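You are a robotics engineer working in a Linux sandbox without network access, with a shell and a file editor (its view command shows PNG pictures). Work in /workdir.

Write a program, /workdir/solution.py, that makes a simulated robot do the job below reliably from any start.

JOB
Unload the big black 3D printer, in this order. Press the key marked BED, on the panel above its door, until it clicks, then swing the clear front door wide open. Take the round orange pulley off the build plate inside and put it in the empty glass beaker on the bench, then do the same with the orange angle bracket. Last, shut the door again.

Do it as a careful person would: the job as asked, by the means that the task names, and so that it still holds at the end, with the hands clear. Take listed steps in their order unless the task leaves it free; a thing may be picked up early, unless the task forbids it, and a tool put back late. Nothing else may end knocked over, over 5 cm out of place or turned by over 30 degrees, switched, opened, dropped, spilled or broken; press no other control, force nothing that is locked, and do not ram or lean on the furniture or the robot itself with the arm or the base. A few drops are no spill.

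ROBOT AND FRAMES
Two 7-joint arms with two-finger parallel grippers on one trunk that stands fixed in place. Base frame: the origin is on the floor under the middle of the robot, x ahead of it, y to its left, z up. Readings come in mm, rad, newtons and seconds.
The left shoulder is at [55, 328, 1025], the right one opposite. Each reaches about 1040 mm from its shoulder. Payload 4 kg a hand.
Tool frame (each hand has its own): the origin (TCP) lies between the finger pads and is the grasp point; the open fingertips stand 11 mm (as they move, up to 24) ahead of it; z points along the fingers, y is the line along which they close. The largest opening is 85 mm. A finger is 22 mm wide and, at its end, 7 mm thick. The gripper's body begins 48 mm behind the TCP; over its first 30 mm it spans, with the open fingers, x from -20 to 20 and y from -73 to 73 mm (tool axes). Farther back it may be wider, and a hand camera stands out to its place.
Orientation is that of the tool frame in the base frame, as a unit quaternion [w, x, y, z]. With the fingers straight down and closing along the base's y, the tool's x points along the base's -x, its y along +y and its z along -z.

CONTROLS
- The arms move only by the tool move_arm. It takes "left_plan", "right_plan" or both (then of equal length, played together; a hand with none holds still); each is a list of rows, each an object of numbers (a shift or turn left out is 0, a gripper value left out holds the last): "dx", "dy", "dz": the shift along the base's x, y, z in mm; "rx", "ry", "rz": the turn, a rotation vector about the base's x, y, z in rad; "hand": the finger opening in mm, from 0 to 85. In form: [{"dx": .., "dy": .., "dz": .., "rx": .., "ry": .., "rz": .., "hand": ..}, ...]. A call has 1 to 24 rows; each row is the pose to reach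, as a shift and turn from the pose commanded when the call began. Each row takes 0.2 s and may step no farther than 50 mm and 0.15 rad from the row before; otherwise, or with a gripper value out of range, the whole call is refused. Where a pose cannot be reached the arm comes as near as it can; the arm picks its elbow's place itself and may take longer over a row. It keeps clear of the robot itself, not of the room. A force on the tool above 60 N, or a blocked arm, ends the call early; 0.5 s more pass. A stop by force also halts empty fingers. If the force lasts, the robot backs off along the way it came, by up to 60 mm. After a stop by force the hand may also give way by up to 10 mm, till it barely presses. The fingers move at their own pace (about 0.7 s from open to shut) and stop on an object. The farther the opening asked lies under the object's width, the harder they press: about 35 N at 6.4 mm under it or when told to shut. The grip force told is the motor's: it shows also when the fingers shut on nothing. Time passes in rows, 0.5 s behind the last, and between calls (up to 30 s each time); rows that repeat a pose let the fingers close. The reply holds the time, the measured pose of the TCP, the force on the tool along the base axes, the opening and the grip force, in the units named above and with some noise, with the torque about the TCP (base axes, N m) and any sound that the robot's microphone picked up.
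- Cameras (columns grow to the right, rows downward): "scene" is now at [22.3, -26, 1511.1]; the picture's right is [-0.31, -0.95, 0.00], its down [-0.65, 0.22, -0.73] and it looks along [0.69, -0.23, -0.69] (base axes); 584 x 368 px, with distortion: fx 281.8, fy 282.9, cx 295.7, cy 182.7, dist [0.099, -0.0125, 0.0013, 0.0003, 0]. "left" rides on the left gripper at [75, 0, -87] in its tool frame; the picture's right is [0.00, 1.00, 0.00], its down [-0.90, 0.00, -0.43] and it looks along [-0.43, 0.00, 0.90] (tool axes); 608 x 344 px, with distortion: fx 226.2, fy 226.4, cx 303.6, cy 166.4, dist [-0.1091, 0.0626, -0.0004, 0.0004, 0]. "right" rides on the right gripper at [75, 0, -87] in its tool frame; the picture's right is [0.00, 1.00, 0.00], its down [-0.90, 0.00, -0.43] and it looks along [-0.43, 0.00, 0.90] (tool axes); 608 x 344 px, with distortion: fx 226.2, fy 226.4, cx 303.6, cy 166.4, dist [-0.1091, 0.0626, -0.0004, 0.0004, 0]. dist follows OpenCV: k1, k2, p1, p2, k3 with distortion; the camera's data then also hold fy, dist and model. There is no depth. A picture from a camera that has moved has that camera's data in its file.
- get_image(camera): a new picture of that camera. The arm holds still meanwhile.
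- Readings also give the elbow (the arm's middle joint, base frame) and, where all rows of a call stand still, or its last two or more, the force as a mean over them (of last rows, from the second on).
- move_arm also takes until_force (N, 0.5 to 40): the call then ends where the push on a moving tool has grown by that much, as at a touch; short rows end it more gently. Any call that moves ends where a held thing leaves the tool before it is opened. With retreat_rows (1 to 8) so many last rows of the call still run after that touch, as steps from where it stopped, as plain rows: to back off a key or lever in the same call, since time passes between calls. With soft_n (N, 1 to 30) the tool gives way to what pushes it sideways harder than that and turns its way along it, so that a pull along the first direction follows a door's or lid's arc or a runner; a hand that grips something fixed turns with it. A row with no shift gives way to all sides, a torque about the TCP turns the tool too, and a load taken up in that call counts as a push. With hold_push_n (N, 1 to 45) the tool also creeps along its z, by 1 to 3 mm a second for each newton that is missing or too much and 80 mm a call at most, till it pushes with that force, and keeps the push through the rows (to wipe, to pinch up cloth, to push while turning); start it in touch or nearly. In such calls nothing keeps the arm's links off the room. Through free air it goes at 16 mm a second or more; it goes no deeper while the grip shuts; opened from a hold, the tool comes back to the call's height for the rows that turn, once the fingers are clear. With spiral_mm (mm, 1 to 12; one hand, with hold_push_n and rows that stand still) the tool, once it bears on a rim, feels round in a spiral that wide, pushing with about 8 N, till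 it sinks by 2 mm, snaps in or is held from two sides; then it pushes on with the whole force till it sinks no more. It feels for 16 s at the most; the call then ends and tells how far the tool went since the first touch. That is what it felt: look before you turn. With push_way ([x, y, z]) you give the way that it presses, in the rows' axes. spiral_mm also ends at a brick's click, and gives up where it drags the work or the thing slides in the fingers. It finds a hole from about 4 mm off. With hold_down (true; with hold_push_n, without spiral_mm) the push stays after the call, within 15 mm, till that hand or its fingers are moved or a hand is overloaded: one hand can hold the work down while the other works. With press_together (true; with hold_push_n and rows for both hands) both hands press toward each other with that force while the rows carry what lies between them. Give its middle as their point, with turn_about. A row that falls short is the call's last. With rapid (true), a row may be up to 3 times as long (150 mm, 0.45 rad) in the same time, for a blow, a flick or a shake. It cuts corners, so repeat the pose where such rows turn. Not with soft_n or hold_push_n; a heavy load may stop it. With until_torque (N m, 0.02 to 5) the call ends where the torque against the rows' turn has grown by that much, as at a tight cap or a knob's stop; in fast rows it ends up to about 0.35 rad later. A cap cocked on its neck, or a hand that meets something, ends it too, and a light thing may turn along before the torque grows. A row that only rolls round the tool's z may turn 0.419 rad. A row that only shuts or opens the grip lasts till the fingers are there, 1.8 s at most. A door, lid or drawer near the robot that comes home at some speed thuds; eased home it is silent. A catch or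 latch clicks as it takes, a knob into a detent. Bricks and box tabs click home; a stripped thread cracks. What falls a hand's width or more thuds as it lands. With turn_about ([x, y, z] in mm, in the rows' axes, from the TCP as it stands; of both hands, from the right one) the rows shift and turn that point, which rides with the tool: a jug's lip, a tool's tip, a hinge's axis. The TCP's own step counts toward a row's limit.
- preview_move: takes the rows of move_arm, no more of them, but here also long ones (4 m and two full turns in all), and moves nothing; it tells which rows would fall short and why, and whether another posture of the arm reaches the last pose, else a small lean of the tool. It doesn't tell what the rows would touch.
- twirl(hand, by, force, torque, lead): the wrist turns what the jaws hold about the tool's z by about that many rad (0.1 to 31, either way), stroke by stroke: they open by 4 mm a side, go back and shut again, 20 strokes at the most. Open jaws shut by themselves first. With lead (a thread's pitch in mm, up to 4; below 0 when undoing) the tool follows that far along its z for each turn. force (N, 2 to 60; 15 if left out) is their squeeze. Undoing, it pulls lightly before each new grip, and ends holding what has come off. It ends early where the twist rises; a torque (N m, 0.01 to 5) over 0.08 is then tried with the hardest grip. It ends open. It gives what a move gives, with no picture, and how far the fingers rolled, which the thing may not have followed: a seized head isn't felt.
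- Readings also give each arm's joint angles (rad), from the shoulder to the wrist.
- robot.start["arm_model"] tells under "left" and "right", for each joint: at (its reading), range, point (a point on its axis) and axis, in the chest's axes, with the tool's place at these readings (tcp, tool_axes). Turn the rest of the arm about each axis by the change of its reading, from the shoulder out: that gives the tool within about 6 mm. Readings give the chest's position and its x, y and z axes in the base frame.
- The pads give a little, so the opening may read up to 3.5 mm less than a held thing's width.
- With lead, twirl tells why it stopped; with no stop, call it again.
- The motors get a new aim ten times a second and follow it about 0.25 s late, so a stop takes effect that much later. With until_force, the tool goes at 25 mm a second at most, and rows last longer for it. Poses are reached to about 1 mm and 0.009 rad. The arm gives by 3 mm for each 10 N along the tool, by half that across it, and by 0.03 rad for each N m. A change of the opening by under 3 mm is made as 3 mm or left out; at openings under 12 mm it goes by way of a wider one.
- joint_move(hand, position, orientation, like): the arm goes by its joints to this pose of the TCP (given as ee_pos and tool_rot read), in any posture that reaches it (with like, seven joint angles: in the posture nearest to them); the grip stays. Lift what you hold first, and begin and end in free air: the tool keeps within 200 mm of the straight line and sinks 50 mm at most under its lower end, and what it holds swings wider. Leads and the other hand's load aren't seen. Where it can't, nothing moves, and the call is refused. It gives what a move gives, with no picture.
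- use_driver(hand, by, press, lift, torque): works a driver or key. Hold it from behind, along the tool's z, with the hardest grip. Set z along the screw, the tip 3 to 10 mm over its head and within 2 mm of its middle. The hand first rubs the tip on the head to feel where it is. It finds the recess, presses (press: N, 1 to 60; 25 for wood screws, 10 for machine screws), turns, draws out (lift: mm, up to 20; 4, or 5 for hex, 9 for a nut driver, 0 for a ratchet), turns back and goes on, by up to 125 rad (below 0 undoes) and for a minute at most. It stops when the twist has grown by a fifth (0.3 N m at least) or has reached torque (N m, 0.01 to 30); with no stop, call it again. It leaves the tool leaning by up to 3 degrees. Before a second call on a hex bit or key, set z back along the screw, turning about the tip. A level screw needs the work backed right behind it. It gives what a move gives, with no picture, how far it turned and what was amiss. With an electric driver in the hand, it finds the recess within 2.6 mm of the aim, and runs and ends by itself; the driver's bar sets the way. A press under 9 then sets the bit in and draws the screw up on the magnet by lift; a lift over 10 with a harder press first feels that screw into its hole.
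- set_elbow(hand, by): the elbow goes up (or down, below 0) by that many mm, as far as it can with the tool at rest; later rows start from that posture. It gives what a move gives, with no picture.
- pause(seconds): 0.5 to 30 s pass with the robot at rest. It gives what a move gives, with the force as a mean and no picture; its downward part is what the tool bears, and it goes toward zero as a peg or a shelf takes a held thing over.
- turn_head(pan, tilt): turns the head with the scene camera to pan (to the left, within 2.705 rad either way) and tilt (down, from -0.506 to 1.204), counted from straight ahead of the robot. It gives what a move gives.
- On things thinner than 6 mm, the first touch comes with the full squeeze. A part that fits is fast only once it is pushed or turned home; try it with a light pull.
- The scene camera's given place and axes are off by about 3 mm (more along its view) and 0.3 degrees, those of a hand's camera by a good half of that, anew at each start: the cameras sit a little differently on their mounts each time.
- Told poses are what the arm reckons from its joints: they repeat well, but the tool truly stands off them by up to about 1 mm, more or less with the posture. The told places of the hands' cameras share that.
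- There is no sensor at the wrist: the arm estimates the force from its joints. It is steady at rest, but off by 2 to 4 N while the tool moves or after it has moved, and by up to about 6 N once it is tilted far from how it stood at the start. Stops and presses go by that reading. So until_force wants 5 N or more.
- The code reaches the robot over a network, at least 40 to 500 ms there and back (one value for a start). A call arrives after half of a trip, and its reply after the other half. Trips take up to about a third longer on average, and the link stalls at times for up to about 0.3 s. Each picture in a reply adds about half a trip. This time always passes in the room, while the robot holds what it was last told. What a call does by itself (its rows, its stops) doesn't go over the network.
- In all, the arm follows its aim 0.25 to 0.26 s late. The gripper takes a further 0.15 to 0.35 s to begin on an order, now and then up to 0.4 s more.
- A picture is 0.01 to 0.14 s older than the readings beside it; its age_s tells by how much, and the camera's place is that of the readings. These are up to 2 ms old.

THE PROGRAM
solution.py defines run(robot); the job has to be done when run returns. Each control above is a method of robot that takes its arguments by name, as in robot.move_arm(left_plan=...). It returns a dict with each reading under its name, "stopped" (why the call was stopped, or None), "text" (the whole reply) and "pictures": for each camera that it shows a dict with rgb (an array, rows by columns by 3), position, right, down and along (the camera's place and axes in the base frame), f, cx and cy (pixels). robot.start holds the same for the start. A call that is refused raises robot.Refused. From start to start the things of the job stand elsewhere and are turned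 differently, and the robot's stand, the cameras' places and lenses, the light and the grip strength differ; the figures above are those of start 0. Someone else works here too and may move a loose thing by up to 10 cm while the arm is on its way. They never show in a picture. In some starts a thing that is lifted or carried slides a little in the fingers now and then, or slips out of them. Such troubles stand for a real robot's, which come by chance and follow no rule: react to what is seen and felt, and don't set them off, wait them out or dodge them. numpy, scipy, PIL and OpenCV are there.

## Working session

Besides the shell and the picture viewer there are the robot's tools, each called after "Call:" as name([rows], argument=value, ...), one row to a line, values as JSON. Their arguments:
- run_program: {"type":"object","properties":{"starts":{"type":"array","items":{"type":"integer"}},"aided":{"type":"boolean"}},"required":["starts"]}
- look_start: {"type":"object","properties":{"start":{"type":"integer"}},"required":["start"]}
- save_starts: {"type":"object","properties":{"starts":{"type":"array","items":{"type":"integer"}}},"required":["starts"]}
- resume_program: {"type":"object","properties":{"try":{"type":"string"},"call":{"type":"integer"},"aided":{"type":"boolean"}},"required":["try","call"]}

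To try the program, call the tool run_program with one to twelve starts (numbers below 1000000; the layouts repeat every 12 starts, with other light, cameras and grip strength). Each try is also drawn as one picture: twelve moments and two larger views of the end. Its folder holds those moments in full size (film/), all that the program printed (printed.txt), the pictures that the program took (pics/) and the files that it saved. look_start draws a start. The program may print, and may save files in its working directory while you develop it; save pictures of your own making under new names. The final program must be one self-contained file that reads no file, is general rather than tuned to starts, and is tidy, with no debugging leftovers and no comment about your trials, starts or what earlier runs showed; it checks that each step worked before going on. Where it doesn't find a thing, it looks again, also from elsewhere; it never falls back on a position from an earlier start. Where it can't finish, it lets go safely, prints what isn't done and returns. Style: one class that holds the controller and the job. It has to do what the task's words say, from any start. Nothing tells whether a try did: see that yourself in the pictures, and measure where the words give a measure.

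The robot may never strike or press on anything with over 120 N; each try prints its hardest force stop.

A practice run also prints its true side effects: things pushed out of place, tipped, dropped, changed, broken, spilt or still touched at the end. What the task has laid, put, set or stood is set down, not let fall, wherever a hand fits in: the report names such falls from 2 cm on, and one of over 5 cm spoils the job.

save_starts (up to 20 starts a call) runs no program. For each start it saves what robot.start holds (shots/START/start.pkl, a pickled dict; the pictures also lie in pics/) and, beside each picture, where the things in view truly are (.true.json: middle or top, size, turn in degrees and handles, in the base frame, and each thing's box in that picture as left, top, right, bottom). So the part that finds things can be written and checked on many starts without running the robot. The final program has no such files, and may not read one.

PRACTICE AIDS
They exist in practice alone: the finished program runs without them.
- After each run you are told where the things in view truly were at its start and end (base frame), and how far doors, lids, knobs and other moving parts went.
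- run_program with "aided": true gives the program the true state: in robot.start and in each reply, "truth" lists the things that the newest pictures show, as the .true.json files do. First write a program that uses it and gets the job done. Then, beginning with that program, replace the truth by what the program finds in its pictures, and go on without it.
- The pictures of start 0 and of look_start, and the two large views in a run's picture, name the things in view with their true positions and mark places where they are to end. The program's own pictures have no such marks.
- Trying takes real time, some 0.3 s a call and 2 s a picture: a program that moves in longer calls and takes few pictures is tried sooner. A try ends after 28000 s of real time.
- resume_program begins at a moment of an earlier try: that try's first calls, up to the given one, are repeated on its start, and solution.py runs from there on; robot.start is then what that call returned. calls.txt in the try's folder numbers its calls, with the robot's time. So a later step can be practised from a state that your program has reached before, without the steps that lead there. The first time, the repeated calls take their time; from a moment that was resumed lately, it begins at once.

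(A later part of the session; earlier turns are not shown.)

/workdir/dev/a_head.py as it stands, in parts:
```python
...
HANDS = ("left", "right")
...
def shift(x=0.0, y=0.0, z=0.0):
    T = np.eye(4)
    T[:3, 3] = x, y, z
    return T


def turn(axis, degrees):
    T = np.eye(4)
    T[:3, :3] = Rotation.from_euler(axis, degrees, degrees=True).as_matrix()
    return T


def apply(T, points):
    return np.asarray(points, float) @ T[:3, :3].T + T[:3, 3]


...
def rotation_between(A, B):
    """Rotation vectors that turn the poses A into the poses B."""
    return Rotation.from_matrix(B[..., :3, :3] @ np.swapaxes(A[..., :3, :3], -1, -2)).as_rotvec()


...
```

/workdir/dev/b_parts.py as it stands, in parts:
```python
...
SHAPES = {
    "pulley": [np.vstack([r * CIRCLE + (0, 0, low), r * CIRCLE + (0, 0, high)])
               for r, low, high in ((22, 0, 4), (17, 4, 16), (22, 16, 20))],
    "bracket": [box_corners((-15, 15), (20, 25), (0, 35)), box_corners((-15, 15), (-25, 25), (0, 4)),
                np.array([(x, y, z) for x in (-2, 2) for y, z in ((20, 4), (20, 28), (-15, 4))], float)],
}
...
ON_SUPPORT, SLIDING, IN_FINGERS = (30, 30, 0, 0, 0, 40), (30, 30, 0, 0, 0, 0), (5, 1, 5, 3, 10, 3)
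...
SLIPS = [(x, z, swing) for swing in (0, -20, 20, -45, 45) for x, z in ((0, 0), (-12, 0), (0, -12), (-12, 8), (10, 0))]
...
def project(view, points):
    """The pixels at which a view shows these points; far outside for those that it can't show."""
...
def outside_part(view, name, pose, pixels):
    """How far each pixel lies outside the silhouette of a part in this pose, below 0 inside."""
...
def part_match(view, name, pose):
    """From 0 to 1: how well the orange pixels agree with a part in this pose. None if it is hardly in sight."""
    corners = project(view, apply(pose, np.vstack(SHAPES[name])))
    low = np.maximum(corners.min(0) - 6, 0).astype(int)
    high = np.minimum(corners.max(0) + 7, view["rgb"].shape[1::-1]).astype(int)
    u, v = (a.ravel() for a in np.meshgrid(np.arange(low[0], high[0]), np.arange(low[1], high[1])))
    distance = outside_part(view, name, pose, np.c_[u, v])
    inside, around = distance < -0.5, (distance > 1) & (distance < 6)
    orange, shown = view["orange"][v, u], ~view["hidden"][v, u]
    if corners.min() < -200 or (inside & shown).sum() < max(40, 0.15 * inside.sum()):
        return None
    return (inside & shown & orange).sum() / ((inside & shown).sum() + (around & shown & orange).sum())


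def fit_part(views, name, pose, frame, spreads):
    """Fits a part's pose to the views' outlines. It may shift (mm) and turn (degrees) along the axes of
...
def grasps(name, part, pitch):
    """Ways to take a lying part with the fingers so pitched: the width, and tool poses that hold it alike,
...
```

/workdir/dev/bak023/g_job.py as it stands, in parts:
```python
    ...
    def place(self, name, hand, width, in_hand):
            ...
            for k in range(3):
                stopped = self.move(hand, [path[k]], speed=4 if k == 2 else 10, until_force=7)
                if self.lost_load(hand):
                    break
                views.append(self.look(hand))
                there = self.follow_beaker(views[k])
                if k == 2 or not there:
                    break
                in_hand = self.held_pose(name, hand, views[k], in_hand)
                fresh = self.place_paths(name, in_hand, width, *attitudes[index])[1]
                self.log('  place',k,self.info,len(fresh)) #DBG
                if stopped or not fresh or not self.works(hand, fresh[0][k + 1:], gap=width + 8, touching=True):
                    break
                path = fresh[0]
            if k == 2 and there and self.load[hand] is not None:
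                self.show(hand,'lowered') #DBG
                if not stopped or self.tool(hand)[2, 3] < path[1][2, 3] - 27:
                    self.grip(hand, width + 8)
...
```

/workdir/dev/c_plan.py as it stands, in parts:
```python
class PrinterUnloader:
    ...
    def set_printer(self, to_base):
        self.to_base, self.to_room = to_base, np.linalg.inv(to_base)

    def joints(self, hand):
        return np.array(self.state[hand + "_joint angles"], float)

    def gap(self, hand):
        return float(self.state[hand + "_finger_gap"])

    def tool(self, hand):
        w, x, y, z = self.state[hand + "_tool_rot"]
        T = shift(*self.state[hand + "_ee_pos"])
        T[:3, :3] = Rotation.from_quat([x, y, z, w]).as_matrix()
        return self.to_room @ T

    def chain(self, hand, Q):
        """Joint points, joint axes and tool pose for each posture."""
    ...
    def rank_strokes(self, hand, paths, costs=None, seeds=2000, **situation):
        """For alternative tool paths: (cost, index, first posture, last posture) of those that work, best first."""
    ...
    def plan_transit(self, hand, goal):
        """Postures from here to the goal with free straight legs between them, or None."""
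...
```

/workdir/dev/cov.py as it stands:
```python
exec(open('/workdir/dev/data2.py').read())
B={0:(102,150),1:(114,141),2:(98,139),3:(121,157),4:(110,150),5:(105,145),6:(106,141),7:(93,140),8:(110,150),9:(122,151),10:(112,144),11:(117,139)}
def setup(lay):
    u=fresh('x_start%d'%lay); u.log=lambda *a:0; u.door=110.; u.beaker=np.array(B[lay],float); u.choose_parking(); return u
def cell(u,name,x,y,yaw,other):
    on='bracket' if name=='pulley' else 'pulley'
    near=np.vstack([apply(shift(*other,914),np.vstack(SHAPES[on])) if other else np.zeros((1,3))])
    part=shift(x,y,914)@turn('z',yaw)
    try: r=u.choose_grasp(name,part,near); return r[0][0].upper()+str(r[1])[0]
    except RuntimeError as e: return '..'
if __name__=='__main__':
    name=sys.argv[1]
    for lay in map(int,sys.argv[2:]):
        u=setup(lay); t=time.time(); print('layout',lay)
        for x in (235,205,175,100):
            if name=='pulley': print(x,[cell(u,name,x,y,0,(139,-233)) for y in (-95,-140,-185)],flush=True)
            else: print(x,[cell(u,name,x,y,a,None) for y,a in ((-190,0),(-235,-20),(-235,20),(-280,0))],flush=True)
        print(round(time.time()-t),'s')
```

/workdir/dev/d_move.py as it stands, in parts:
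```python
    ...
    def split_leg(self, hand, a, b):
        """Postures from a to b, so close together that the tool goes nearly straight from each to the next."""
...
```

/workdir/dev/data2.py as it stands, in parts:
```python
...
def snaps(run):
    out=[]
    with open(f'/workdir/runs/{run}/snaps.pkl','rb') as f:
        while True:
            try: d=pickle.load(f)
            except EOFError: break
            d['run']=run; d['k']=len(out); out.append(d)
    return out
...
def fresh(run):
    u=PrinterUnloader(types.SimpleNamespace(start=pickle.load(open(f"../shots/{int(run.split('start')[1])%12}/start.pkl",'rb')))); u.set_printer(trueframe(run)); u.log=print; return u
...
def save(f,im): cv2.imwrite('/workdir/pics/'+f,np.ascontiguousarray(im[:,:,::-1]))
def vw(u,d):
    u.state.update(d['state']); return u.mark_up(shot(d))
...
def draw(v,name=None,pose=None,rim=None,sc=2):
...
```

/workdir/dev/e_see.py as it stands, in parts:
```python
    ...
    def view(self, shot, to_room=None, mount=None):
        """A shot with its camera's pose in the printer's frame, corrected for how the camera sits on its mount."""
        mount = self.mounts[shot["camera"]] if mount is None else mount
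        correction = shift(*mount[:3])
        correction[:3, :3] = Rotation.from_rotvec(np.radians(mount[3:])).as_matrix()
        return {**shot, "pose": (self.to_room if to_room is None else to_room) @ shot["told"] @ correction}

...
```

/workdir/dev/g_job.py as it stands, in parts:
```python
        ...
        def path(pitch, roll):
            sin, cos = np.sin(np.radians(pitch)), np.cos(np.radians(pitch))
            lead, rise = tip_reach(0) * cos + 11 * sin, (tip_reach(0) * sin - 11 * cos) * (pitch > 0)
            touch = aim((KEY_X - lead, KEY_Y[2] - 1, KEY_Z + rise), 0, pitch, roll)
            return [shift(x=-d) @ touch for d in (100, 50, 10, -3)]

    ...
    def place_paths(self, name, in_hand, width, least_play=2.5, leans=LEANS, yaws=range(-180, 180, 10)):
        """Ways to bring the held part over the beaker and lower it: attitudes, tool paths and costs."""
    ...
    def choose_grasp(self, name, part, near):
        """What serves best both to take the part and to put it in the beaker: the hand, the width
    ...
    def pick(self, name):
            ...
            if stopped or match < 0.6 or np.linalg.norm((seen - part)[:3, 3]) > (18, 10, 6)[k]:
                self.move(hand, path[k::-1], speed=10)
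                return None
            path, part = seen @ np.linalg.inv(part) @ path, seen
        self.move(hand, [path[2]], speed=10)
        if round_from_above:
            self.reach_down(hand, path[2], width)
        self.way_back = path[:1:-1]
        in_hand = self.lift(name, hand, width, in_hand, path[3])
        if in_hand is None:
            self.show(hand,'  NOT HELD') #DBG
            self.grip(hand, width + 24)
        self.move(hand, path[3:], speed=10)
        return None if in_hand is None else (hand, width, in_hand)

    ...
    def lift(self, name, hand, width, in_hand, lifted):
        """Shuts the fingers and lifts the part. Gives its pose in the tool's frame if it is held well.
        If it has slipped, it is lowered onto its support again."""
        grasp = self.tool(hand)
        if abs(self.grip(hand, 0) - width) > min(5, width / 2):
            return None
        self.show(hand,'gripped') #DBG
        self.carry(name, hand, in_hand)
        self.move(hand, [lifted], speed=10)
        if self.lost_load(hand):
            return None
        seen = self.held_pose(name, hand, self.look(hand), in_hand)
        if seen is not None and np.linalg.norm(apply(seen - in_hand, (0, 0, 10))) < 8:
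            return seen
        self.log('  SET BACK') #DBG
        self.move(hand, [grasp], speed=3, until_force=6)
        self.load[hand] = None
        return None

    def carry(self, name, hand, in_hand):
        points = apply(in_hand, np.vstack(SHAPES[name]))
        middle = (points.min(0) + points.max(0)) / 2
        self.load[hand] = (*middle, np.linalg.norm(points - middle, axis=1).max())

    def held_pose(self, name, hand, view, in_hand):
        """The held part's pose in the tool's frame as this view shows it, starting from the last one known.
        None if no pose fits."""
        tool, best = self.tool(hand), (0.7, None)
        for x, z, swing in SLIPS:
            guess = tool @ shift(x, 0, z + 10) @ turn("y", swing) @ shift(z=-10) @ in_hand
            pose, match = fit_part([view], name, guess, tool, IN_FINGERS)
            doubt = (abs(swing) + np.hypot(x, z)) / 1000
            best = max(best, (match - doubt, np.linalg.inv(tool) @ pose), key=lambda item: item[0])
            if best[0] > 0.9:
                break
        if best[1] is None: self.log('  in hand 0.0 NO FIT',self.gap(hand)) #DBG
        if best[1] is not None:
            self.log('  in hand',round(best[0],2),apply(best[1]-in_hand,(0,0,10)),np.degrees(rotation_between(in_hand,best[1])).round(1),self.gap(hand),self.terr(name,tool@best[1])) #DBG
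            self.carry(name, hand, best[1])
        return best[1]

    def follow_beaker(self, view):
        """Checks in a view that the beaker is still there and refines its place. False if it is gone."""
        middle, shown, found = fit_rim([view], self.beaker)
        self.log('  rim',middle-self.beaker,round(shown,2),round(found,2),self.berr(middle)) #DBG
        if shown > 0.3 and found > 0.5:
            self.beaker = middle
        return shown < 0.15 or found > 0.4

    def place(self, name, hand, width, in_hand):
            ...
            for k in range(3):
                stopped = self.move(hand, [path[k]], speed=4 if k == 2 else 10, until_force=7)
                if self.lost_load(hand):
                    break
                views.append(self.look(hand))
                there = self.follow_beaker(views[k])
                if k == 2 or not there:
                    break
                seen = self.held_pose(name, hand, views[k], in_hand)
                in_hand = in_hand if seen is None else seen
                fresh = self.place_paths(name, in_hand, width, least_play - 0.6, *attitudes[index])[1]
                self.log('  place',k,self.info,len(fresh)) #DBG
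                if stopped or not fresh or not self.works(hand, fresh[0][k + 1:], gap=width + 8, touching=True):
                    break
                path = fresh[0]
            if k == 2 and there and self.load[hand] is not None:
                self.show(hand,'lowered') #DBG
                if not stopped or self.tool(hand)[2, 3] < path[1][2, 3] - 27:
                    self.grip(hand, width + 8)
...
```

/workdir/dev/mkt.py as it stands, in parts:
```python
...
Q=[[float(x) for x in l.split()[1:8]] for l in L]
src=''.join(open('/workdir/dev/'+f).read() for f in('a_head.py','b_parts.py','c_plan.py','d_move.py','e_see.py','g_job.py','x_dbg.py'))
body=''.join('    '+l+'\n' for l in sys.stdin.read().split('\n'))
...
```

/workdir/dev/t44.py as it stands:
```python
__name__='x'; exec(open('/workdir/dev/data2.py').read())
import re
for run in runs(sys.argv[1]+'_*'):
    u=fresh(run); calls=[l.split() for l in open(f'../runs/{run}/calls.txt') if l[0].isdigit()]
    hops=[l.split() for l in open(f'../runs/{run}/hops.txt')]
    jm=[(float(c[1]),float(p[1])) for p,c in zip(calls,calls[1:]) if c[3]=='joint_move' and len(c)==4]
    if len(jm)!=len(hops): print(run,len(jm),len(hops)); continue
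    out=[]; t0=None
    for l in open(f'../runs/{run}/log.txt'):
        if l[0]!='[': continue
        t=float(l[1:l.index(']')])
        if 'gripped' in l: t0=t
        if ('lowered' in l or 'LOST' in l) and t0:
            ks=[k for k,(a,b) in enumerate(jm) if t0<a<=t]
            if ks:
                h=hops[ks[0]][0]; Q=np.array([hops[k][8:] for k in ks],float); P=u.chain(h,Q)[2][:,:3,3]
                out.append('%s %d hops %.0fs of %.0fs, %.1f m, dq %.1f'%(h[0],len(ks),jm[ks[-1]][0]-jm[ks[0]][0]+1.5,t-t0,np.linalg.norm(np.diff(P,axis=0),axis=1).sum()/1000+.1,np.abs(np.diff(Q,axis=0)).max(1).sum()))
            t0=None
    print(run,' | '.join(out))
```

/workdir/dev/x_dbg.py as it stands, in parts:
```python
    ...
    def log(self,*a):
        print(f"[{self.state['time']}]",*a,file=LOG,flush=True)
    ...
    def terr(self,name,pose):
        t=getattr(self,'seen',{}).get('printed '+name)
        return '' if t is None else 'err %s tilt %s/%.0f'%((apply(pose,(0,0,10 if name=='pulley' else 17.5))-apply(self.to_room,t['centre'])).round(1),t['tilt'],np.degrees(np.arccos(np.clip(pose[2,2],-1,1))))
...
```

Call:
run_program(starts=[124,125,129,131], aided=true)

```text
start 124: the program ran to its end; ended at 557 s after 281 calls; force stops 0; side effects: none; picture: runs/044_start124/film.png
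truly, at the start (base frame, mm): printer bed key middle [629.0, -17.0, 1213.0], slid to -0.0 (shut 0.0, open 2.0); printer door middle [635.0, -45.0, 1013.0], turned to 0.0 degrees (shut 0.0, open 115.0); printed pulley middle [770.0, 0.0, 924.0], turned -90.0 degrees; lab beaker middle [736.0, 292.0, 857.0], turned -89.0 degrees; printed bracket middle [770.0, -90.0, 931.0], turned -90.0 degrees; laminated sign middle [647.0, -560.0, 1144.0], turned -90.0 degrees; printer stop key middle [629.0, -79.0, 1213.0], slid to -0.0 (shut 0.0, open 2.0); printer start key middle [629.0, -55.0, 1213.0], slid to -0.0 (shut 0.0, open 2.0); card linkage middle [673.0, -529.0, 1271.0], turned -90.0 degrees; printer model key middle [629.0, 29.0, 1213.0], slid to -0.0 (shut 0.0, open 2.0); printer heat key middle [629.0, 6.0, 1213.0], slid to -0.0 (shut 0.0, open 2.0); display hand lead middle [670.0, 340.0, 805.0]
truly, at the end (base frame, mm): printer bed key middle [629.0, -17.0, 1213.0], slid to -0.0 (shut 0.0, open 2.0); printer door middle [635.0, -45.0, 1013.0], turned to -0.0 degrees (shut 0.0, open 115.0); lab beaker middle [736.0, 292.0, 857.0], turned -89.0 degrees; printed bracket middle [736.0, 290.0, 875.0], turned -179.0 degrees
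truly, parts that move: printer bed key slides from 0 (shut) to 2 (open) mm: -0 at the start, -0 to 1.7 on the way, -0 at the end; printer door turns from 0 (shut) to 115 (open) degrees: 0 at the start, 0 to 110.5 on the way, -0 at the end; printer stop key slides from 0 (shut) to 2 (open) mm: -0 at the start, -0 to -0 on the way, -0 at the end; printer start key slides from 0 (shut) to 2 (open) mm: -0 at the start, -0 to -0 on the way, -0 at the end; printer model key slides from 0 (shut) to 2 (open) mm: -0 at the start, -0 to -0 on the way, -0 at the end; printer heat key slides from 0 (shut) to 2 (open) mm: -0 at the start, -0 to -0 on the way, -0 at the end; printer lid turns from 0 (shut) to 100 (open) degrees: -0 at the start, -0 to -0 on the way, -0 at the end; printer gantry slides from -80 (shut) to 120 (open) mm: 120 at the start, 120 to 120 on the way, 120 at the end

start 125: the program ran to its end; ended at 535 s after 279 calls; force stops 0; side effects: none; picture: runs/044_start125/film.png
truly, at the start (base frame, mm): printer bed key middle [679.0, -67.0, 1213.0], slid to -0.0 (shut 0.0, open 2.0); printer door middle [685.0, -95.0, 1013.0], turned to 0.0 degrees (shut 0.0, open 115.0); printed pulley middle [820.0, -50.0, 924.0], turned -90.0 degrees; lab beaker middle [800.0, 247.0, 857.0], turned -173.0 degrees; printed bracket middle [820.0, -140.0, 931.0], turned -90.0 degrees; printer stop key middle [679.0, -129.0, 1213.0], slid to -0.0 (shut 0.0, open 2.0); printer start key middle [679.0, -105.0, 1213.0], slid to -0.0 (shut 0.0, open 2.0); laminated sign middle [697.0, -610.0, 1144.0], turned -90.0 degrees; printer heat key middle [679.0, -44.0, 1213.0], slid to -0.0 (shut 0.0, open 2.0); printer model key middle [679.0, -21.0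, 1213.0], slid to -0.0 (shut 0.0, open 2.0)
truly, at the end (base frame, mm): printer bed key middle [679.0, -67.0, 1213.0], slid to -0.0 (shut 0.0, open 2.0); printer door middle [685.0, -95.0, 1013.0], turned to 0.0 degrees (shut 0.0, open 115.0); lab beaker middle [799.0, 252.0, 857.0], turned -177.0 degrees; printed bracket middle [795.0, 254.0, 851.0], turned -138.0 degrees
truly, parts that move: printer bed key slides from 0 (shut) to 2 (open) mm: -0 at the start, -0 to 1.6 on the way, -0 at the end; printer door turns from 0 (shut) to 115 (open) degrees: 0 at the start, 0 to 110 on the way, 0 at the end; printer stop key slides from 0 (shut) to 2 (open) mm: -0 at the start, -0 to -0 on the way, -0 at the end; printer start key slides from 0 (shut) to 2 (open) mm: -0 at the start, -0 to -0 on the way, -0 at the end; printer heat key slides from 0 (shut) to 2 (open) mm: -0 at the start, -0 to -0 on the way, -0 at the end; printer model key slides from 0 (shut) to 2 (open) mm: -0 at the start, -0 to -0 on the way, -0 at the end; printer lid turns from 0 (shut) to 100 (open) degrees: -0 at the start, -0 to -0 on the way, -0 at the end; printer gantry slides from -80 (shut) to 120 (open) mm: 120 at the start, 120 to 120 on the way, 120 at the end

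start 129: the program ran to its end; ended at 446 s after 244 calls; force stops 0; side effects: none; picture: runs/044_start129/film.png
truly, at the start (base frame, mm): printer bed key middle [598.0, 150.0, 1213.0], slid to -0.0 (shut 0.0, open 2.0); printer door middle [623.0, 134.0, 1013.0], turned to 0.0 degrees (shut 0.0, open 115.0); printed pulley middle [686.0, 262.0, 924.0], turned -45.0 degrees; lab beaker middle [465.0, 457.0, 857.0], turned -39.0 degrees; printed bracket middle [750.0, 198.0, 931.0], turned -45.0 degrees; printer model key middle [566.0, 182.0, 1213.0], slid to -0.0 (shut 0.0, open 2.0); printer heat key middle [582.0, 166.0, 1213.0], slid to -0.0 (shut 0.0, open 2.0); display hand middle [375.0, 562.0, 983.0], turned -45.0 degrees; display hand lead middle [375.0, 432.0, 805.0]; printer start key middle [625.0, 123.0, 1213.0], slid to -0.0 (shut 0.0, open 2.0); printer stop key middle [642.0, 106.0, 1213.0], slid to -0.0 (shut 0.0, open 2.0); tied lead hank middle [509.0, 559.0, 824.0], turned 15.0 degrees; build plate middle [751.0, 265.0, 918.0], turned -45.0 degrees
truly, at the end (base frame, mm): printer bed key middle [598.0, 150.0, 1213.0], slid to -0.0 (shut 0.0, open 2.0); printer door middle [623.0, 134.0, 1013.0], turned to -0.0 degrees (shut 0.0, open 115.0); lab beaker middle [465.0, 457.0, 857.0], turned -39.0 degrees; printed bracket middle [464.0, 457.0, 851.0], turned -106.0 degrees; lamp pouch middle [41.0, 745.0, 823.0], turned -3.0 degrees
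truly, parts that move: printer bed key slides from 0 (shut) to 2 (open) mm: -0 at the start, -0 to 2 on the way, -0 at the end; printer door turns from 0 (shut) to 115 (open) degrees: 0 at the start, 0 to 110.2 on the way, -0 at the end; printer model key slides from 0 (shut) to 2 (open) mm: -0 at the start, -0 to -0 on the way, -0 at the end; printer heat key slides from 0 (shut) to 2 (open) mm: -0 at the start, -0 to -0 on the way, -0 at the end; printer start key slides from 0 (shut) to 2 (open) mm: -0 at the start, -0 to -0 on the way, -0 at the end; printer stop key slides from 0 (shut) to 2 (open) mm: -0 at the start, -0 to -0 on the way, -0 at the end; printer lid turns from 0 (shut) to 100 (open) degrees: -0 at the start, -0 to -0 on the way, -0 at the end; printer gantry slides from -80 (shut) to 120 (open) mm: 120 at the start, 120 to 120 on the way, 120 at the end

start 131: the program ran to its end; ended at 439 s after 248 calls; force stops 0; side effects: none; picture: runs/044_start131/film.png
truly, at the start (base frame, mm): printer bed key middle [527.0, 150.0, 1213.0], slid to -0.0 (shut 0.0, open 2.0); printer door middle [552.0, 134.0, 1013.0], turned to 0.0 degrees (shut 0.0, open 115.0); printed pulley middle [615.0, 262.0, 924.0], turned -45.0 degrees; lab beaker middle [400.0, 445.0, 857.0], turned 62.0 degrees; printed bracket middle [679.0, 198.0, 931.0], turned -45.0 degrees; display hand middle [305.0, 562.0, 983.0], turned -45.0 degrees; printer model key middle [495.0, 182.0, 1213.0], slid to -0.0 (shut 0.0, open 2.0); printer heat key middle [511.0, 166.0, 1213.0], slid to -0.0 (shut 0.0, open 2.0); display hand lead middle [304.0, 432.0, 805.0]; tied lead hank middle [438.0, 559.0, 824.0], turned 15.0 degrees; printer start key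 middle [554.0, 123.0, 1213.0], slid to -0.0 (shut 0.0, open 2.0); light string reel middle [226.0, 682.0, 831.0], turned -45.0 degrees; printer stop key middle [571.0, 106.0, 1213.0], slid to -0.0 (shut 0.0, open 2.0); tied lead hank middle [447.0, 694.0, 824.0], turned -45.0 degrees; build plate middle [681.0, 265.0, 918.0], turned -45.0 degrees; three-d printer middle [741.0, 319.0, 1060.0], turned -45.0 degrees
truly, at the end (base frame, mm): printer bed key middle [527.0, 150.0, 1213.0], slid to -0.0 (shut 0.0, open 2.0); printer door middle [552.0, 134.0, 1013.0], turned to 0.0 degrees (shut 0.0, open 115.0); printed pulley middle [397.0, 452.0, 836.0], turned -7.0 degrees; lab beaker middle [401.0, 445.0, 857.0], turned 61.0 degrees; printed bracket middle [402.0, 447.0, 875.0], turned 146.0 degrees; lamp pouch middle [-30.0, 745.0, 823.0], turned -3.0 degrees; beeper pouch middle [45.0, 756.0, 822.0], turned 15.0 degrees; fan pouch middle [100.0, 706.0, 836.0], turned -15.0 degrees; light sensor pouch middle [-57.0, 834.0, 822.0], turned -74.0 degrees; dial pouch middle [113.0, 693.0, 822.0], turned -7.0 degrees
truly, parts that move: printer bed key slides from 0 (shut) to 2 (open) mm: -0 at the start, -0 to 1.7 on the way, -0 at the end; printer door turns from 0 (shut) to 115 (open) degrees: 0 at the start, 0 to 110 on the way, 0 at the end; printer model key slides from 0 (shut) to 2 (open) mm: -0 at the start, -0 to -0 on the way, -0 at the end; printer heat key slides from 0 (shut) to 2 (open) mm: -0 at the start, -0 to -0 on the way, -0 at the end; printer start key slides from 0 (shut) to 2 (open) mm: -0 at the start, -0 to -0 on the way, -0 at the end; printer stop key slides from 0 (shut) to 2 (open) mm: -0 at the start, -0 to -0 on the way, -0 at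 the end; printer gantry slides from -80 (shut) to 120 (open) mm: 120 at the start, 120 to 120 on the way, 120 at the end; printer lid turns from 0 (shut) to 100 (open) degrees: -0 at the start, -0 to -0 on the way, -0 at the end
```

```bash
cd /workdir/runs && for d in 044_*; do echo "== $d"; grep -E 'felt|gripped|in hand|SET BACK|NOT HELD|LOST|place [01]|lowered|truth|NO STROKE|GONE' $d/log.txt | sed 's/  */ /g; s/ stop None//; s/left P.*F\[/F[/' | cut -c1-150; done; cd ../dev; python3 t44.py 044
```

```text
== 044_start124
[292.7] felt -3.8 F[-0.5 -0.1 2.3] gap 49.0 gf 0.3 stop stopped in row 14 (left hand): the force on the tool changed by as much as was asked; the 
[295.3] gripped F[ 0.4 -0.2 0.2] gap 43.6 gf 37.3
[298.1] in hand 0.99 [ 3.48 1.17 -3.56] [ 0.3 3.6 -0.2] 43.6 err [ 0.4 -0.2 1.9] tilt 0/4
[322.9] in hand 1.0 [-0.35 -0.07 -2.04] [-0.7 -0.1 -1.1] 43.2 err [ 2. -0.3 1.8] tilt 24/23
[322.9] place 0 ((55, 0), 0, 0, 8.8) 1
[327.2] in hand 1.0 [-0.02 -0.05 0.01] [ 0.2 0.8 -0.4] 43.2 err [ 1.3 -0.3 1.3] tilt 24/22
[327.2] place 1 ((55, 0), 0, 0, 8.9) 1
[330.7] lowered F[-0.7 -0.6 0.9] gap 43.2 gf 37.6
[336.1] truth {'d pulley': ([92.0, 143.0, 836.0], 90), 'b beaker': ([103.0, 149.0, 857.0], 0), ' bracket': ([137.0, -232.0, 931.0], 0)}
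[368.2] gripped F[ 0.1 -1.4 0.6] gap 4.7 gf 35.8
[371.0] in hand 0.95 [0.84 1.48 0.72] [ 0.8 0.9 -0.8] 4.7 err [ 2.1 -0.5 0.6] tilt 0/1
[400.3] in hand 0.91 [-5.22 -0.07 3.92] [-0.2 -1.6 0.4] 4.7 err [ 3.8 -0.1 -2.8] tilt 68/68
[400.3] place 0 ((20, 75), -40, 46, 9.5) 1
[404.4] in hand 0.91 [-0.44 -0.13 0.76] [ 1.2 -0.5 0.2] 4.7 err [ 4.3 0.3 -3.3] tilt 68/69
[404.4] place 1 ((20, 75), -40, 46, 9.7) 1
[410.1] lowered F[ 0.6 -2. 1.9] gap 4.7 gf 36.3
[416.2] truth {'d pulley': ([91.0, 143.0, 836.0], 90), 'b beaker': ([103.0, 149.0, 857.0], 0), ' bracket': ([103.0, 147.0, 875.0], 12)}
== 044_start125
[241.8] felt -3.8 F[-0.7 2.2 5.7] gap 48.6 gf 0.2
[244.5] gripped F[0.4 1.4 2.2] gap 42.9 gf 25.5
[247.4] in hand 0.99 [ 3.97 1.41 -3.11] [-0.5 2. -1.9] 42.9 err [-1.4 -1.1 1.8] tilt 0/3
[269.1] in hand 1.0 [-2.39 -0.26 -3.11] [1.8 5. 1.2] 42.9 err [-0.4 -1.7 2. ] tilt 22/19
[269.1] place 0 ((55, 0), 10, -1, 8.9) 1
[273.8] in hand 1.0 [-0.41 0.24 -2.91] [-1.2 1.6 -0.8] 42.9 err [-0. -1.1 3.1] tilt 19/17
[273.8] place 1 ((55, 0), 10, -3, 9.0) 1
[277.5] lowered F[1.5 1.1 1.7] gap 42.9 gf 24.6
[282.9] truth {'d pulley': ([116.0, 157.0, 824.0], 0), 'b beaker': ([119.0, 155.0, 857.0], 0), ' bracket': ([150.0, -237.0, 931.0], 0)}
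[323.9] gripped F[0.1 1.6 1.7] gap 4.8 gf 23.3
[326.8] LOST LOAD left [ 128.6 -214.01 985.6 ]
[326.8] NOT HELD F[1. 0.6 2.3] gap 0.0 gf 19.2
[362.1] gripped F[1.4 1.4 2.2] gap 4.8 gf 23.3
[365.0] in hand 0.95 [ 1.48 1.75 -1.89] [0.1 0.4 0.2] 4.8 err [-1.6 -1.9 2.1] tilt 0/1
[388.4] in hand 0.0 NO FIT 4.8
[388.4] place 0 ((20, 60), -20, 45, 9.7) 1
[393.5] in hand 0.0 NO FIT 4.8
[393.5] place 1 ((20, 60), -20, 45, 9.7) 1
[400.1] lowered F[ 0.4 -0.3 3.1] gap 4.8 gf 23.5
[406.5] truth {'d pulley': ([115.0, 163.0, 824.0], 0), 'b beaker': ([118.0, 160.0, 857.0], 0), ' bracket': ([114.0, 162.0, 851.0], 0)}
== 044_start129
[199.7] felt -3.5 F[-0.9 1.5 2.5] gap 48.7 gf 0.1 stop stopped in row 14 (left hand): the force on the tool changed by as much as was asked; the 
[202.6] gripped F[-0. 1.4 2. ] gap 43.2 gf 42.4
[205.4] in hand 0.99 [ 4.53 -0.07 -2.97] [-0.8 2.1 -0.4] 43.2 err [-2.2 0.5 3.1] tilt 0/2
[227.6] in hand 1.0 [-3.32 -0.53 -1.95] [0.5 6.1 0. ] 43.2 err [-0.5 0.1 2.2] tilt 24/23
[227.6] place 0 ((60, 0), 10, 2, 8.8) 1
[232.0] in hand 1.0 [0.05 0.46 0.45] [0.5 2.2 0.8] 43.2 err [-0.8 -0.3 1.6] tilt 24/20
[232.0] place 1 ((60, 0), 10, 2, 8.9) 1
[235.6] lowered F[ 1.4 -0.7 -0.2] gap 43.2 gf 42.3
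[240.8] truth {'d pulley': ([126.0, 150.0, 824.0], 0), 'b beaker': ([121.0, 152.0, 857.0], 0), ' bracket': ([140.0, -233.0, 931.0], 0)}
[279.1] gripped F[0.9 0.6 0.4] gap 4.8 gf 40.0
[281.9] in hand 0.99 [ 1.26 0.28 -2.83] [ 0.9 2.3 -0.5] 4.8 err [-3.5 -0.3 1.6] tilt 0/2
[312.4] in hand 0.96 [-6.47 -0.19 6.32] [-0.7 -6. -0.4] 4.8 err [ 0.1 2. -1.5] tilt 51/51
[312.4] place 0 ((45, 60), 0, 46, 4.0) 1
[316.6] in hand 0.95 [-0.42 0.46 0.43] [-0.5 0.7 1. ] 4.8 err [-0.3 2.3 -2.9] tilt 51/51
[316.6] place 1 ((45, 60), 0, 46, 4.0) 1
[322.2] lowered F[ 0.5 -0.6 -0.1] gap 4.8 gf 40.6
[328.1] truth {'d pulley': ([126.0, 149.0, 824.0], 0), 'b beaker': ([121.0, 152.0, 857.0], 0), ' bracket': ([120.0, 153.0, 851.0], 0)}
== 044_start131
[206.4] felt -3.2 F[ 0.7 3.8 -1.1] gap 48.8 gf 0.1 stop stopped in row 12 (left hand): the force on the tool changed by as much as was asked; the 
[209.0] gripped F[ 0.8 3.9 -2.6] gap 43.2 gf 28.7
[211.7] in hand 0.99 [ 4.19 1.28 -4.11] [-0.8 -1.3 -1.2] 43.2 err [-2.2 -0.6 3.5] tilt 0/2
[252.5] in hand 0.99 [-0.56 0.27 0.74] [1. 3.5 0.1] 43.2 err [ 0. -1.9 2.9] tilt 36/34
[252.5] place 0 ((70, 15), 0, 5, 8.8) 1
[256.8] in hand 0.99 [-0.93 0.12 0.62] [0.9 1. 0.2] 43.2 err [-0.7 -1.1 1.9] tilt 36/34
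[256.8] place 1 ((70, 15), 0, 5, 8.8) 1
[260.4] lowered F[-1.7 1.4 -1.3] gap 43.2 gf 28.5
[265.6] truth {'d pulley': ([121.0, 146.0, 836.0], 90), 'b beaker': ([118.0, 139.0, 857.0], 0), ' bracket': ([139.0, -233.0, 931.0], 0)}
[301.5] gripped F[ 0.4 1.5 -3.1] gap 4.8 gf 26.3
[304.3] in hand 0.98 [ 2.65 0.83 -2.95] [1.3 1.8 0.3] 4.8 err [-3. -0.8 4.4] tilt 0/2
[339.5] in hand 0.94 [-2.9 -1.24 6.32] [-1.6 -1.7 -1.1] 4.8 err [-0.1 -1.3 -2.9] tilt 19/19
[339.5] place 0 ((50, 15), -160, 32, 2.9) 1
[343.5] in hand 0.99 [-0.62 0.5 0.38] [ 0.1 -1.7 -0.4] 4.8 err [-0.4 -0.9 -2.7] tilt 19/20
[343.5] place 1 ((50, 15), -160, 32, 2.6) 1
[348.6] lowered F[ 0.1 2.7 -0.3] gap 4.8 gf 27.0
[354.2] truth {'d pulley': ([120.0, 146.0, 836.0], 90), 'b beaker': ([118.0, 139.0, 857.0], 0), ' bracket': ([120.0, 139.0, 875.0], 9)}
044_start124 l 8 hops 15s of 35s, 1.4 m, dq 3.0 | l 11 hops 22s of 42s, 1.8 m, dq 3.8
044_start125 l 8 hops 13s of 33s, 1.2 m, dq 1.8 | l 9 hops 15s of 38s, 1.3 m, dq 2.4
044_start129 l 7 hops 13s of 33s, 1.2 m, dq 1.7 | l 14 hops 23s of 43s, 1.9 m, dq 3.7
044_start131 l 19 hops 30s of 51s, 2.5 m, dq 4.3 | l 15 hops 27s of 47s, 1.7 m, dq 5.0
```

```bash
cd /workdir/dev && cat > t52.py <<'EOF'
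__name__='x'; exec(open('/workdir/dev/data2.py').read())
run='044_start125'; S=snaps(run); u=fresh(run)
sel=[d for d in S if 360<d['state']['time']<401]
ims=[]
for d in sel:
    u.set_printer(d['to_base']); u.mounts=d['mounts']; v=vw(u,d); T=u.tool('left'); t=d['known']['printed bracket']
    print(d['k'],d['state']['time'],d['tag'][:2],apply(np.linalg.inv(u.to_base@T),t['centre']).round(1),t['tilt'],t['yaw'],(-T[2,:3]).round(2))
    ims.append(draw(v,sc=1))
save('nofit.png',np.vstack([np.hstack(ims[-4:-2]),np.hstack(ims[-2:])]))
EOF
python3 t52.py
```

```text
32 365.0 ['look', 'lift'] [-7.1 22.1 31. ] 0 -101.0 [-0.91  0.    0.42]
33 388.4 ['look', 'place'] [-24.3  22.6  30.4] 59 -141.0 [-0.47  0.81  0.34]
34 393.5 ['look', 'place'] [-24.4  22.8  31.3] 59 -141.0 [-0.47  0.81  0.34]
35 400.1 ['look', 'place'] [-24.7  22.8  30.8] 59 -141.0 [-0.47  0.81  0.34]
```

View /workdir/pics/nofit.png

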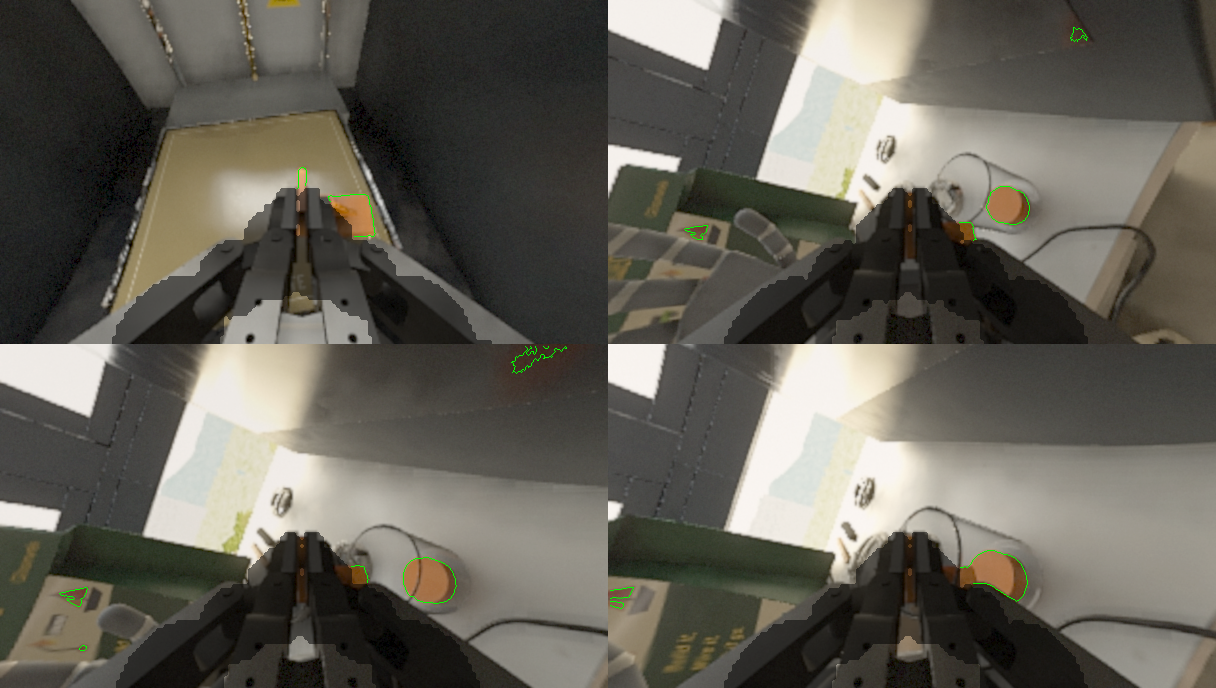

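```bash
cd /workdir/dev && export OMP_NUM_THREADS=1 OPENBLAS_NUM_THREADS=1; cat > t53.py <<'EOF'
__name__='x'; exec(open('/workdir/dev/data2.py').read())
run='044_start125'; S=snaps(run); u=fresh(run)
part=shift(139,-233,914); ih=np.linalg.inv(grasps('bracket',part,25)[0][1][0][0])@part
def pm(view,name,pose):
    corners = project(view, apply(pose, np.vstack(SHAPES[name])))
    low = np.maximum(corners.min(0) - 6, 0).astype(int)
    high = np.minimum(corners.max(0) + 7, view["rgb"].shape[1::-1]).astype(int)
    u, v = (a.ravel() for a in np.meshgrid(np.arange(low[0], high[0]), np.arange(low[1], high[1])))
    distance = outside_part(view, name, pose, np.c_[u, v])
    inside, around = distance < -0.5, (distance > 1) & (distance < 6)
    orange, shown = view["orange"][v, u], ~view["hidden"][v, u]
    return inside.sum(),(inside&shown).sum(),(inside&shown&orange).sum(),(around&shown&orange).sum(),(inside&orange).sum(),(around&orange).sum()
for d in S[33:34]:
    u.set_printer(d['to_base']); u.mounts=d['mounts']; v=vw(u,d); T=u.tool('left'); t=d['known']['printed bracket']
    for x,z,sw in SLIPS:
        g=T@shift(x,0,z+10)@turn('y',sw)@shift(z=-10)@ih
        p,m=fit_part([v],'bracket',g,T,IN_FINGERS); i=np.linalg.inv(T)@p
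        print((x,z,sw),round(m,2),apply(i,(0,0,17.5)).round(0),np.degrees(rotation_between(ih,i)).round(0),'tilt %.0f'%np.degrees(np.arccos(p[2,2])),[int(a) for a in pm(v,'bracket',p)])
    im=draw(v,sc=1)[150:300,240:420]; o=np.repeat(v['orange'][150:300,240:420,None],3,2).astype('uint8')*255
    save('nofit2.png',cv2.resize(np.hstack([im,o]),None,fx=3,fy=3,interpolation=0))
EOF
python3 t53.py
```

```text
(0, 0, 0) 0.12 [ 0. 24. 18.] [-7. 17. -0.] tilt 50 [4163, 2251, 292, 147, 796, 257]
(-12, 0, 0) 0.0 [-25.  22.  28.] [-0. -7.  1.] tilt 57 [2989, 300, 287, 4, 1029, 7]
(0, -12, 0) 0.12 [ 1. 23. 14.] [-5. 22.  0.] tilt 52 [4215, 2249, 295, 146, 821, 249]
(-12, 8, 0) 0.0 [-26.  23.  32.] [ -1. -11.   1.] tilt 58 [2900, 309, 296, 0, 1043, 9]
(10, 0, 0) 0.03 [11. 23. 24.] [-3.  3. -2.] tilt 52 [4028, 2916, 81, 228, 272, 333]
(0, 0, -20) 0.0 [-21.  22.  28.] [ -0. -14.   2.] tilt 60 [3058, 326, 296, 0, 1098, 0]
(-12, 0, -20) 0.0 [-25.  22.  29.] [ -0. -12.   0.] tilt 57 [2996, 301, 288, 0, 1066, 2]
(0, -12, -20) 0.0 [-20.  21.  22.] [ 2. -9.  3.] tilt 60 [3348, 312, 296, 0, 1122, 2]
(-12, 8, -20) 0.0 [-26.  23.  33.] [ -2. -16.  -0.] tilt 58 [2865, 314, 296, 0, 1056, 2]
(10, 0, -20) 0.07 [ 6. 23. 27.] [  0. -26.  -3.] tilt 60 [3441, 2001, 160, 178, 454, 317]
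(0, 0, 20) 0.02 [ 8. 24. 21.] [-3. 21. -2.] tilt 51 [4110, 2977, 71, 219, 264, 325]
(-12, 0, 20) 0.02 [ 5. 24. 22.] [-4. 26. -4.] tilt 51 [3986, 2837, 69, 222, 275, 327]
(0, -12, 20) 0.02 [ 9. 23. 17.] [-2. 26. -1.] tilt 53 [4194, 3040, 75, 225, 274, 330]
(-12, 8, 20) 0.02 [ 4. 24. 25.] [-4. 21. -4.] tilt 49 [3919, 2770, 65, 217, 268, 321]
(10, 0, 20) 0.02 [10. 23. 20.] [-4. 19. -1.] tilt 52 [4203, 3085, 67, 215, 260, 320]
(0, 0, -45) 0.0 [-20.  21.  26.] [ -1. -18.   2.] tilt 61 [3147, 291, 259, 19, 1025, 39]
(-12, 0, -45) 0.0 [-32.  22.  20.] [ -0. -45.  -0.] tilt 71 [3047, 28, 28, 0, 341, 40]
(0, -12, -45) 0.0 [-20.  22.   8.] [ -0. -45.  -0.] tilt 71 [3909, 28, 28, 14, 401, 45]
(-12, 8, -45) 0.0 [-32.  22.  28.] [ -0. -45.  -0.] tilt 71 [2640, 30, 30, 35, 367, 106]
(10, 0, -45) 0.39 [-9. 22. 31.] [  0. -79.   1.] tilt 91 [2485, 660, 273, 43, 818, 128]
(0, 0, 45) 0.02 [ 9. 23. 16.] [-5. 54. -0.] tilt 61 [4315, 3538, 81, 136, 327, 181]
(-12, 0, 45) 0.03 [ 0. 23. 16.] [-4. 53. -1.] tilt 60 [4086, 2773, 88, 202, 460, 354]
(0, -12, 45) 0.03 [ 6. 23. 12.] [-3. 47.  1.] tilt 61 [4369, 3061, 92, 202, 425, 351]
(-12, 8, 45) 0.03 [-0. 24. 18.] [-5. 50. -2.] tilt 58 [4025, 2758, 87, 199, 431, 346]
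(10, 0, 45) 0.02 [13. 23. 14.] [-6. 56.  2.] tilt 62 [4476, 3882, 61, 132, 253, 185]
```

View /workdir/pics/nofit2.png

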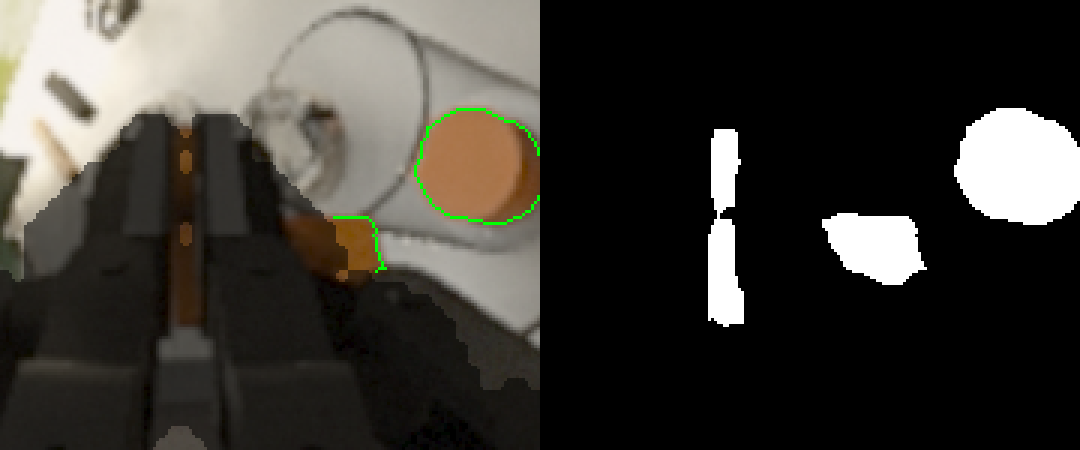

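```bash
cd /workdir/dev && export OMP_NUM_THREADS=1 OPENBLAS_NUM_THREADS=1; python3 - <<'EOF'
def sub(f,a,b):
    s=open(f).read(); assert s.count(a)==1,(f,a,s.count(a)); open(f,'w').write(s.replace(a,b))
sub('b_parts.py','max(40, 0.15 * inside.sum())','max(40, 0.04 * inside.sum())')
s=open('g_job.py').read()
a=s.index('    def held_pose'); b=s.index('    def follow_beaker')
s=s[:a]+'''    def held_pose(self, name, hand, view, in_hand):
        """The held part's pose in the tool's frame as this view shows it, starting from the last one known.
        If it is not to be seen, it has slipped just so far that the fingers hide it."""
        tool, best = self.tool(hand), (0.55, in_hand)
        for x, z, swing in SLIPS:
            guess = tool @ shift(x, 0, z + 10) @ turn("y", swing) @ shift(z=-10) @ in_hand
            pose, match = fit_part([view], name, guess, tool, IN_FINGERS)
            if part_match(view, name, pose) is None:
                match = 0.7
            doubt = (abs(swing) + np.hypot(x, z)) / 1000
            best = max(best, (match - doubt, np.linalg.inv(tool) @ pose), key=lambda item: item[0])
            if best[0] > 0.9:
                break
        self.log('  in hand',round(best[0],2),apply(best[1]-in_hand,(0,0,10)),np.degrees(rotation_between(in_hand,best[1])).round(1),self.gap(hand),self.terr(name,tool@best[1])) #DBG
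        self.carry(name, hand, best[1])
        return best[1]

'''+s[b:]
open('g_job.py','w').write(s)
sub('g_job.py','''                seen = self.held_pose(name, hand, views[k], in_hand)
                in_hand = in_hand if seen is None else seen
''','''                in_hand = self.held_pose(name, hand, views[k], in_hand)
''')
sub('g_job.py','if seen is not None and np.linalg.norm(apply(seen - in_hand, (0, 0, 10))) < 8:','if np.linalg.norm(apply(seen - in_hand, (0, 0, 10))) < 8:')
sub('g_job.py','''        in_hand = self.lift(name, hand, width, in_hand, path[3])
''','''        in_hand = self.lift(name, hand, width, np.linalg.inv(self.tool(hand)) @ path[2] @ in_hand, path[3])
''')
EOF
cat > t54.py <<'EOF'
__name__='x'; exec(open('/workdir/dev/cov.py').read())
def setq(s,h,q):
    s.state[h+'_joint angles']=q; T=s.to_base@s.chain(h,q)[2][0]; s.state[h+'_ee_pos']=T[:3,3]; s.state[h+'_tool_rot']=np.roll(Rotation.from_matrix(T[:3,:3]).as_quat(),1)
def dur(u,h,r):
    if r is None: return 99
    st=r[:1]+[q for a,b in zip(r,r[1:]) for q in u.split_leg(h,a,b)]
    return 0.7*(len(st)-1)+np.abs(np.diff(st,axis=0)).max(1).sum()/0.35
for lay in map(int,sys.argv[1:]):
    u=setup(lay)
    for h in HANDS: setq(u,h,u.parking[h])
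    for name,part in (('pulley',shift(139,-143,914)),('bracket',shift(139,-233,914))):
        u.load={h:None for h in HANDS}
        hand,width,ih,paths,costs=u.choose_grasp(name,part,np.zeros((1,3)))
        r=u.rank_strokes(hand,paths,costs,2500,gap=width+24,touching=True); setq(u,hand,r[0][3]); u.state[hand+'_finger_gap']=width; u.carry(name,hand,ih)
        att,ways,c=u.place_paths(name,ih,width)
        r=u.rank_strokes(hand,ways,c,2500,gap=width+8,touching=True)
        if not r: print(lay,name,'none'); continue
        t=time.time(); a=[dur(u,hand,u.plan_transit(hand,r[0][2])) for _ in range(4)]; t=(time.time()-t)/4
        tr=np.array([np.abs(x[2]-u.joints(hand)).max() for x in r]); co=np.array([x[0] for x in r]); k=np.argmin(co+0.5*tr)
        b=[dur(u,hand,u.plan_transit(hand,r[k][2])) for _ in range(3)]
        tried=[]; o=[]
        for x in r:
            if len(tried)<6 and not any(np.abs(x[2]-y).max()<0.35 for y in tried): tried.append(x[2]); o.append('%.0f(+%.1f)'%(dur(u,hand,u.plan_transit(hand,x[2])),x[0]-co[0]))
        print(lay,name[0],'best goal',np.round(a),'dq %.1f'%tr[0],'| near goal',np.round(b),'dq %.1f +%.2f'%(tr[k],co[k]-co[0]),'|',' '.join(o),'%.1fs'%t,flush=True)
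        setq(u,hand,u.parking[hand])
EOF
(python3 t54.py 0 1 2 3 > m1.txt 2>&1 &  python3 t54.py 6 9 10 11 > m2.txt 2>&1; wait); cat m1.txt m2.txt | cut -c1-200
```

```text
0 p best goal [21. 20. 22. 25.] dq 1.9 | near goal [18. 18. 23.] dq 1.5 +0.01 | 20(+0.0) 24(+0.0) 29(+0.0) 23(+0.1) 21(+0.1) 16(+0.2) 1.7s
0 b best goal [35. 28. 41. 38.] dq 4.1 | near goal [24. 17. 23.] dq 1.6 +0.83 | 31(+0.0) 24(+0.3) 22(+0.5) 25(+0.6) 23(+0.6) 39(+0.6) 3.3s
1 p best goal [15. 13. 13. 12.] dq 1.1 | near goal [11. 12. 11.] dq 0.8 +0.03 | 15(+0.0) 11(+0.0) 15(+0.1) 13(+0.1) 14(+0.1) 11(+0.2) 0.8s
1 b best goal [18. 21. 16. 15.] dq 2.3 | near goal [19. 20. 18.] dq 2.3 +0.00 | 20(+0.0) 20(+0.1) 20(+0.1) 18(+0.2) 17(+0.3) 17(+0.3) 1.5s
2 p best goal [13. 14. 13. 16.] dq 1.7 | near goal [14. 14. 14.] dq 1.2 +0.03 | 14(+0.0) 16(+0.0) 13(+0.0) 15(+0.0) 17(+0.0) 12(+0.0) 1.1s
2 b best goal [18. 17. 15. 18.] dq 2.0 | near goal [17. 17. 16.] dq 1.9 +0.01 | 21(+0.0) 15(+0.1) 21(+0.1) 17(+0.1) 18(+0.1) 21(+0.1) 1.2s
3 p best goal [13. 16. 15. 15.] dq 1.4 | near goal [15. 12. 15.] dq 1.4 +0.00 | 13(+0.0) 14(+0.0) 15(+0.1) 16(+0.1) 21(+0.2) 21(+0.2) 0.8s
3 b best goal [24. 19. 19. 21.] dq 3.3 | near goal [15. 16. 16.] dq 1.6 +0.00 | 23(+0.0) 16(+0.0) 21(+0.1) 18(+0.2) 23(+0.3) 21(+0.3) 1.2s
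6 p best goal [14.  9. 11. 10.] dq 1.0 | near goal [14. 15. 14.] dq 1.0 +0.00 | 12(+0.0) 13(+0.0) 12(+0.1) 13(+0.1) 12(+0.2) 19(+0.4) 0.6s
6 b best goal [19. 16. 14. 18.] dq 2.2 | near goal [22. 16. 18.] dq 2.2 +0.00 | 22(+0.0) 18(+0.4) 16(+0.5) 17(+0.9) 21(+0.9) 16(+1.0) 1.5s
9 p best goal [13. 13. 14. 16.] dq 1.6 | near goal [13. 14. 12.] dq 0.7 +0.09 | 13(+0.0) 16(+0.1) 21(+0.1) 13(+0.2) 21(+0.3) 25(+0.3) 1.2s
9 b best goal [13. 13. 12. 12.] dq 0.9 | near goal [11. 14. 15.] dq 0.9 +0.00 | 13(+0.0) 20(+0.0) 13(+0.0) 15(+0.1) 16(+0.1) 11(+0.2) 1.0s
10 p best goal [11. 12. 12. 11.] dq 0.7 | near goal [ 9. 12. 15.] dq 0.7 +0.00 | 10(+0.0) 11(+0.0) 12(+0.1) 12(+0.1) 15(+0.1) 13(+0.1) 0.8s
10 b best goal [16. 22. 19. 18.] dq 2.4 | near goal [13. 12. 13.] dq 1.6 +0.32 | 17(+0.0) 22(+0.2) 15(+0.2) 15(+0.3) 16(+0.7) 13(+0.8) 1.5s
11 p best goal [20. 18. 22. 17.] dq 1.9 | near goal [10. 13. 11.] dq 0.6 +0.11 | 22(+0.0) 12(+0.0) 13(+0.1) 16(+0.2) 17(+0.2) 14(+0.3) 2.3s
11 b best goal [29. 28. 26. 26.] dq 5.2 | near goal [26. 32. 26.] dq 5.2 +0.00 | 32(+0.0) 25(+0.0) 1.6s
```

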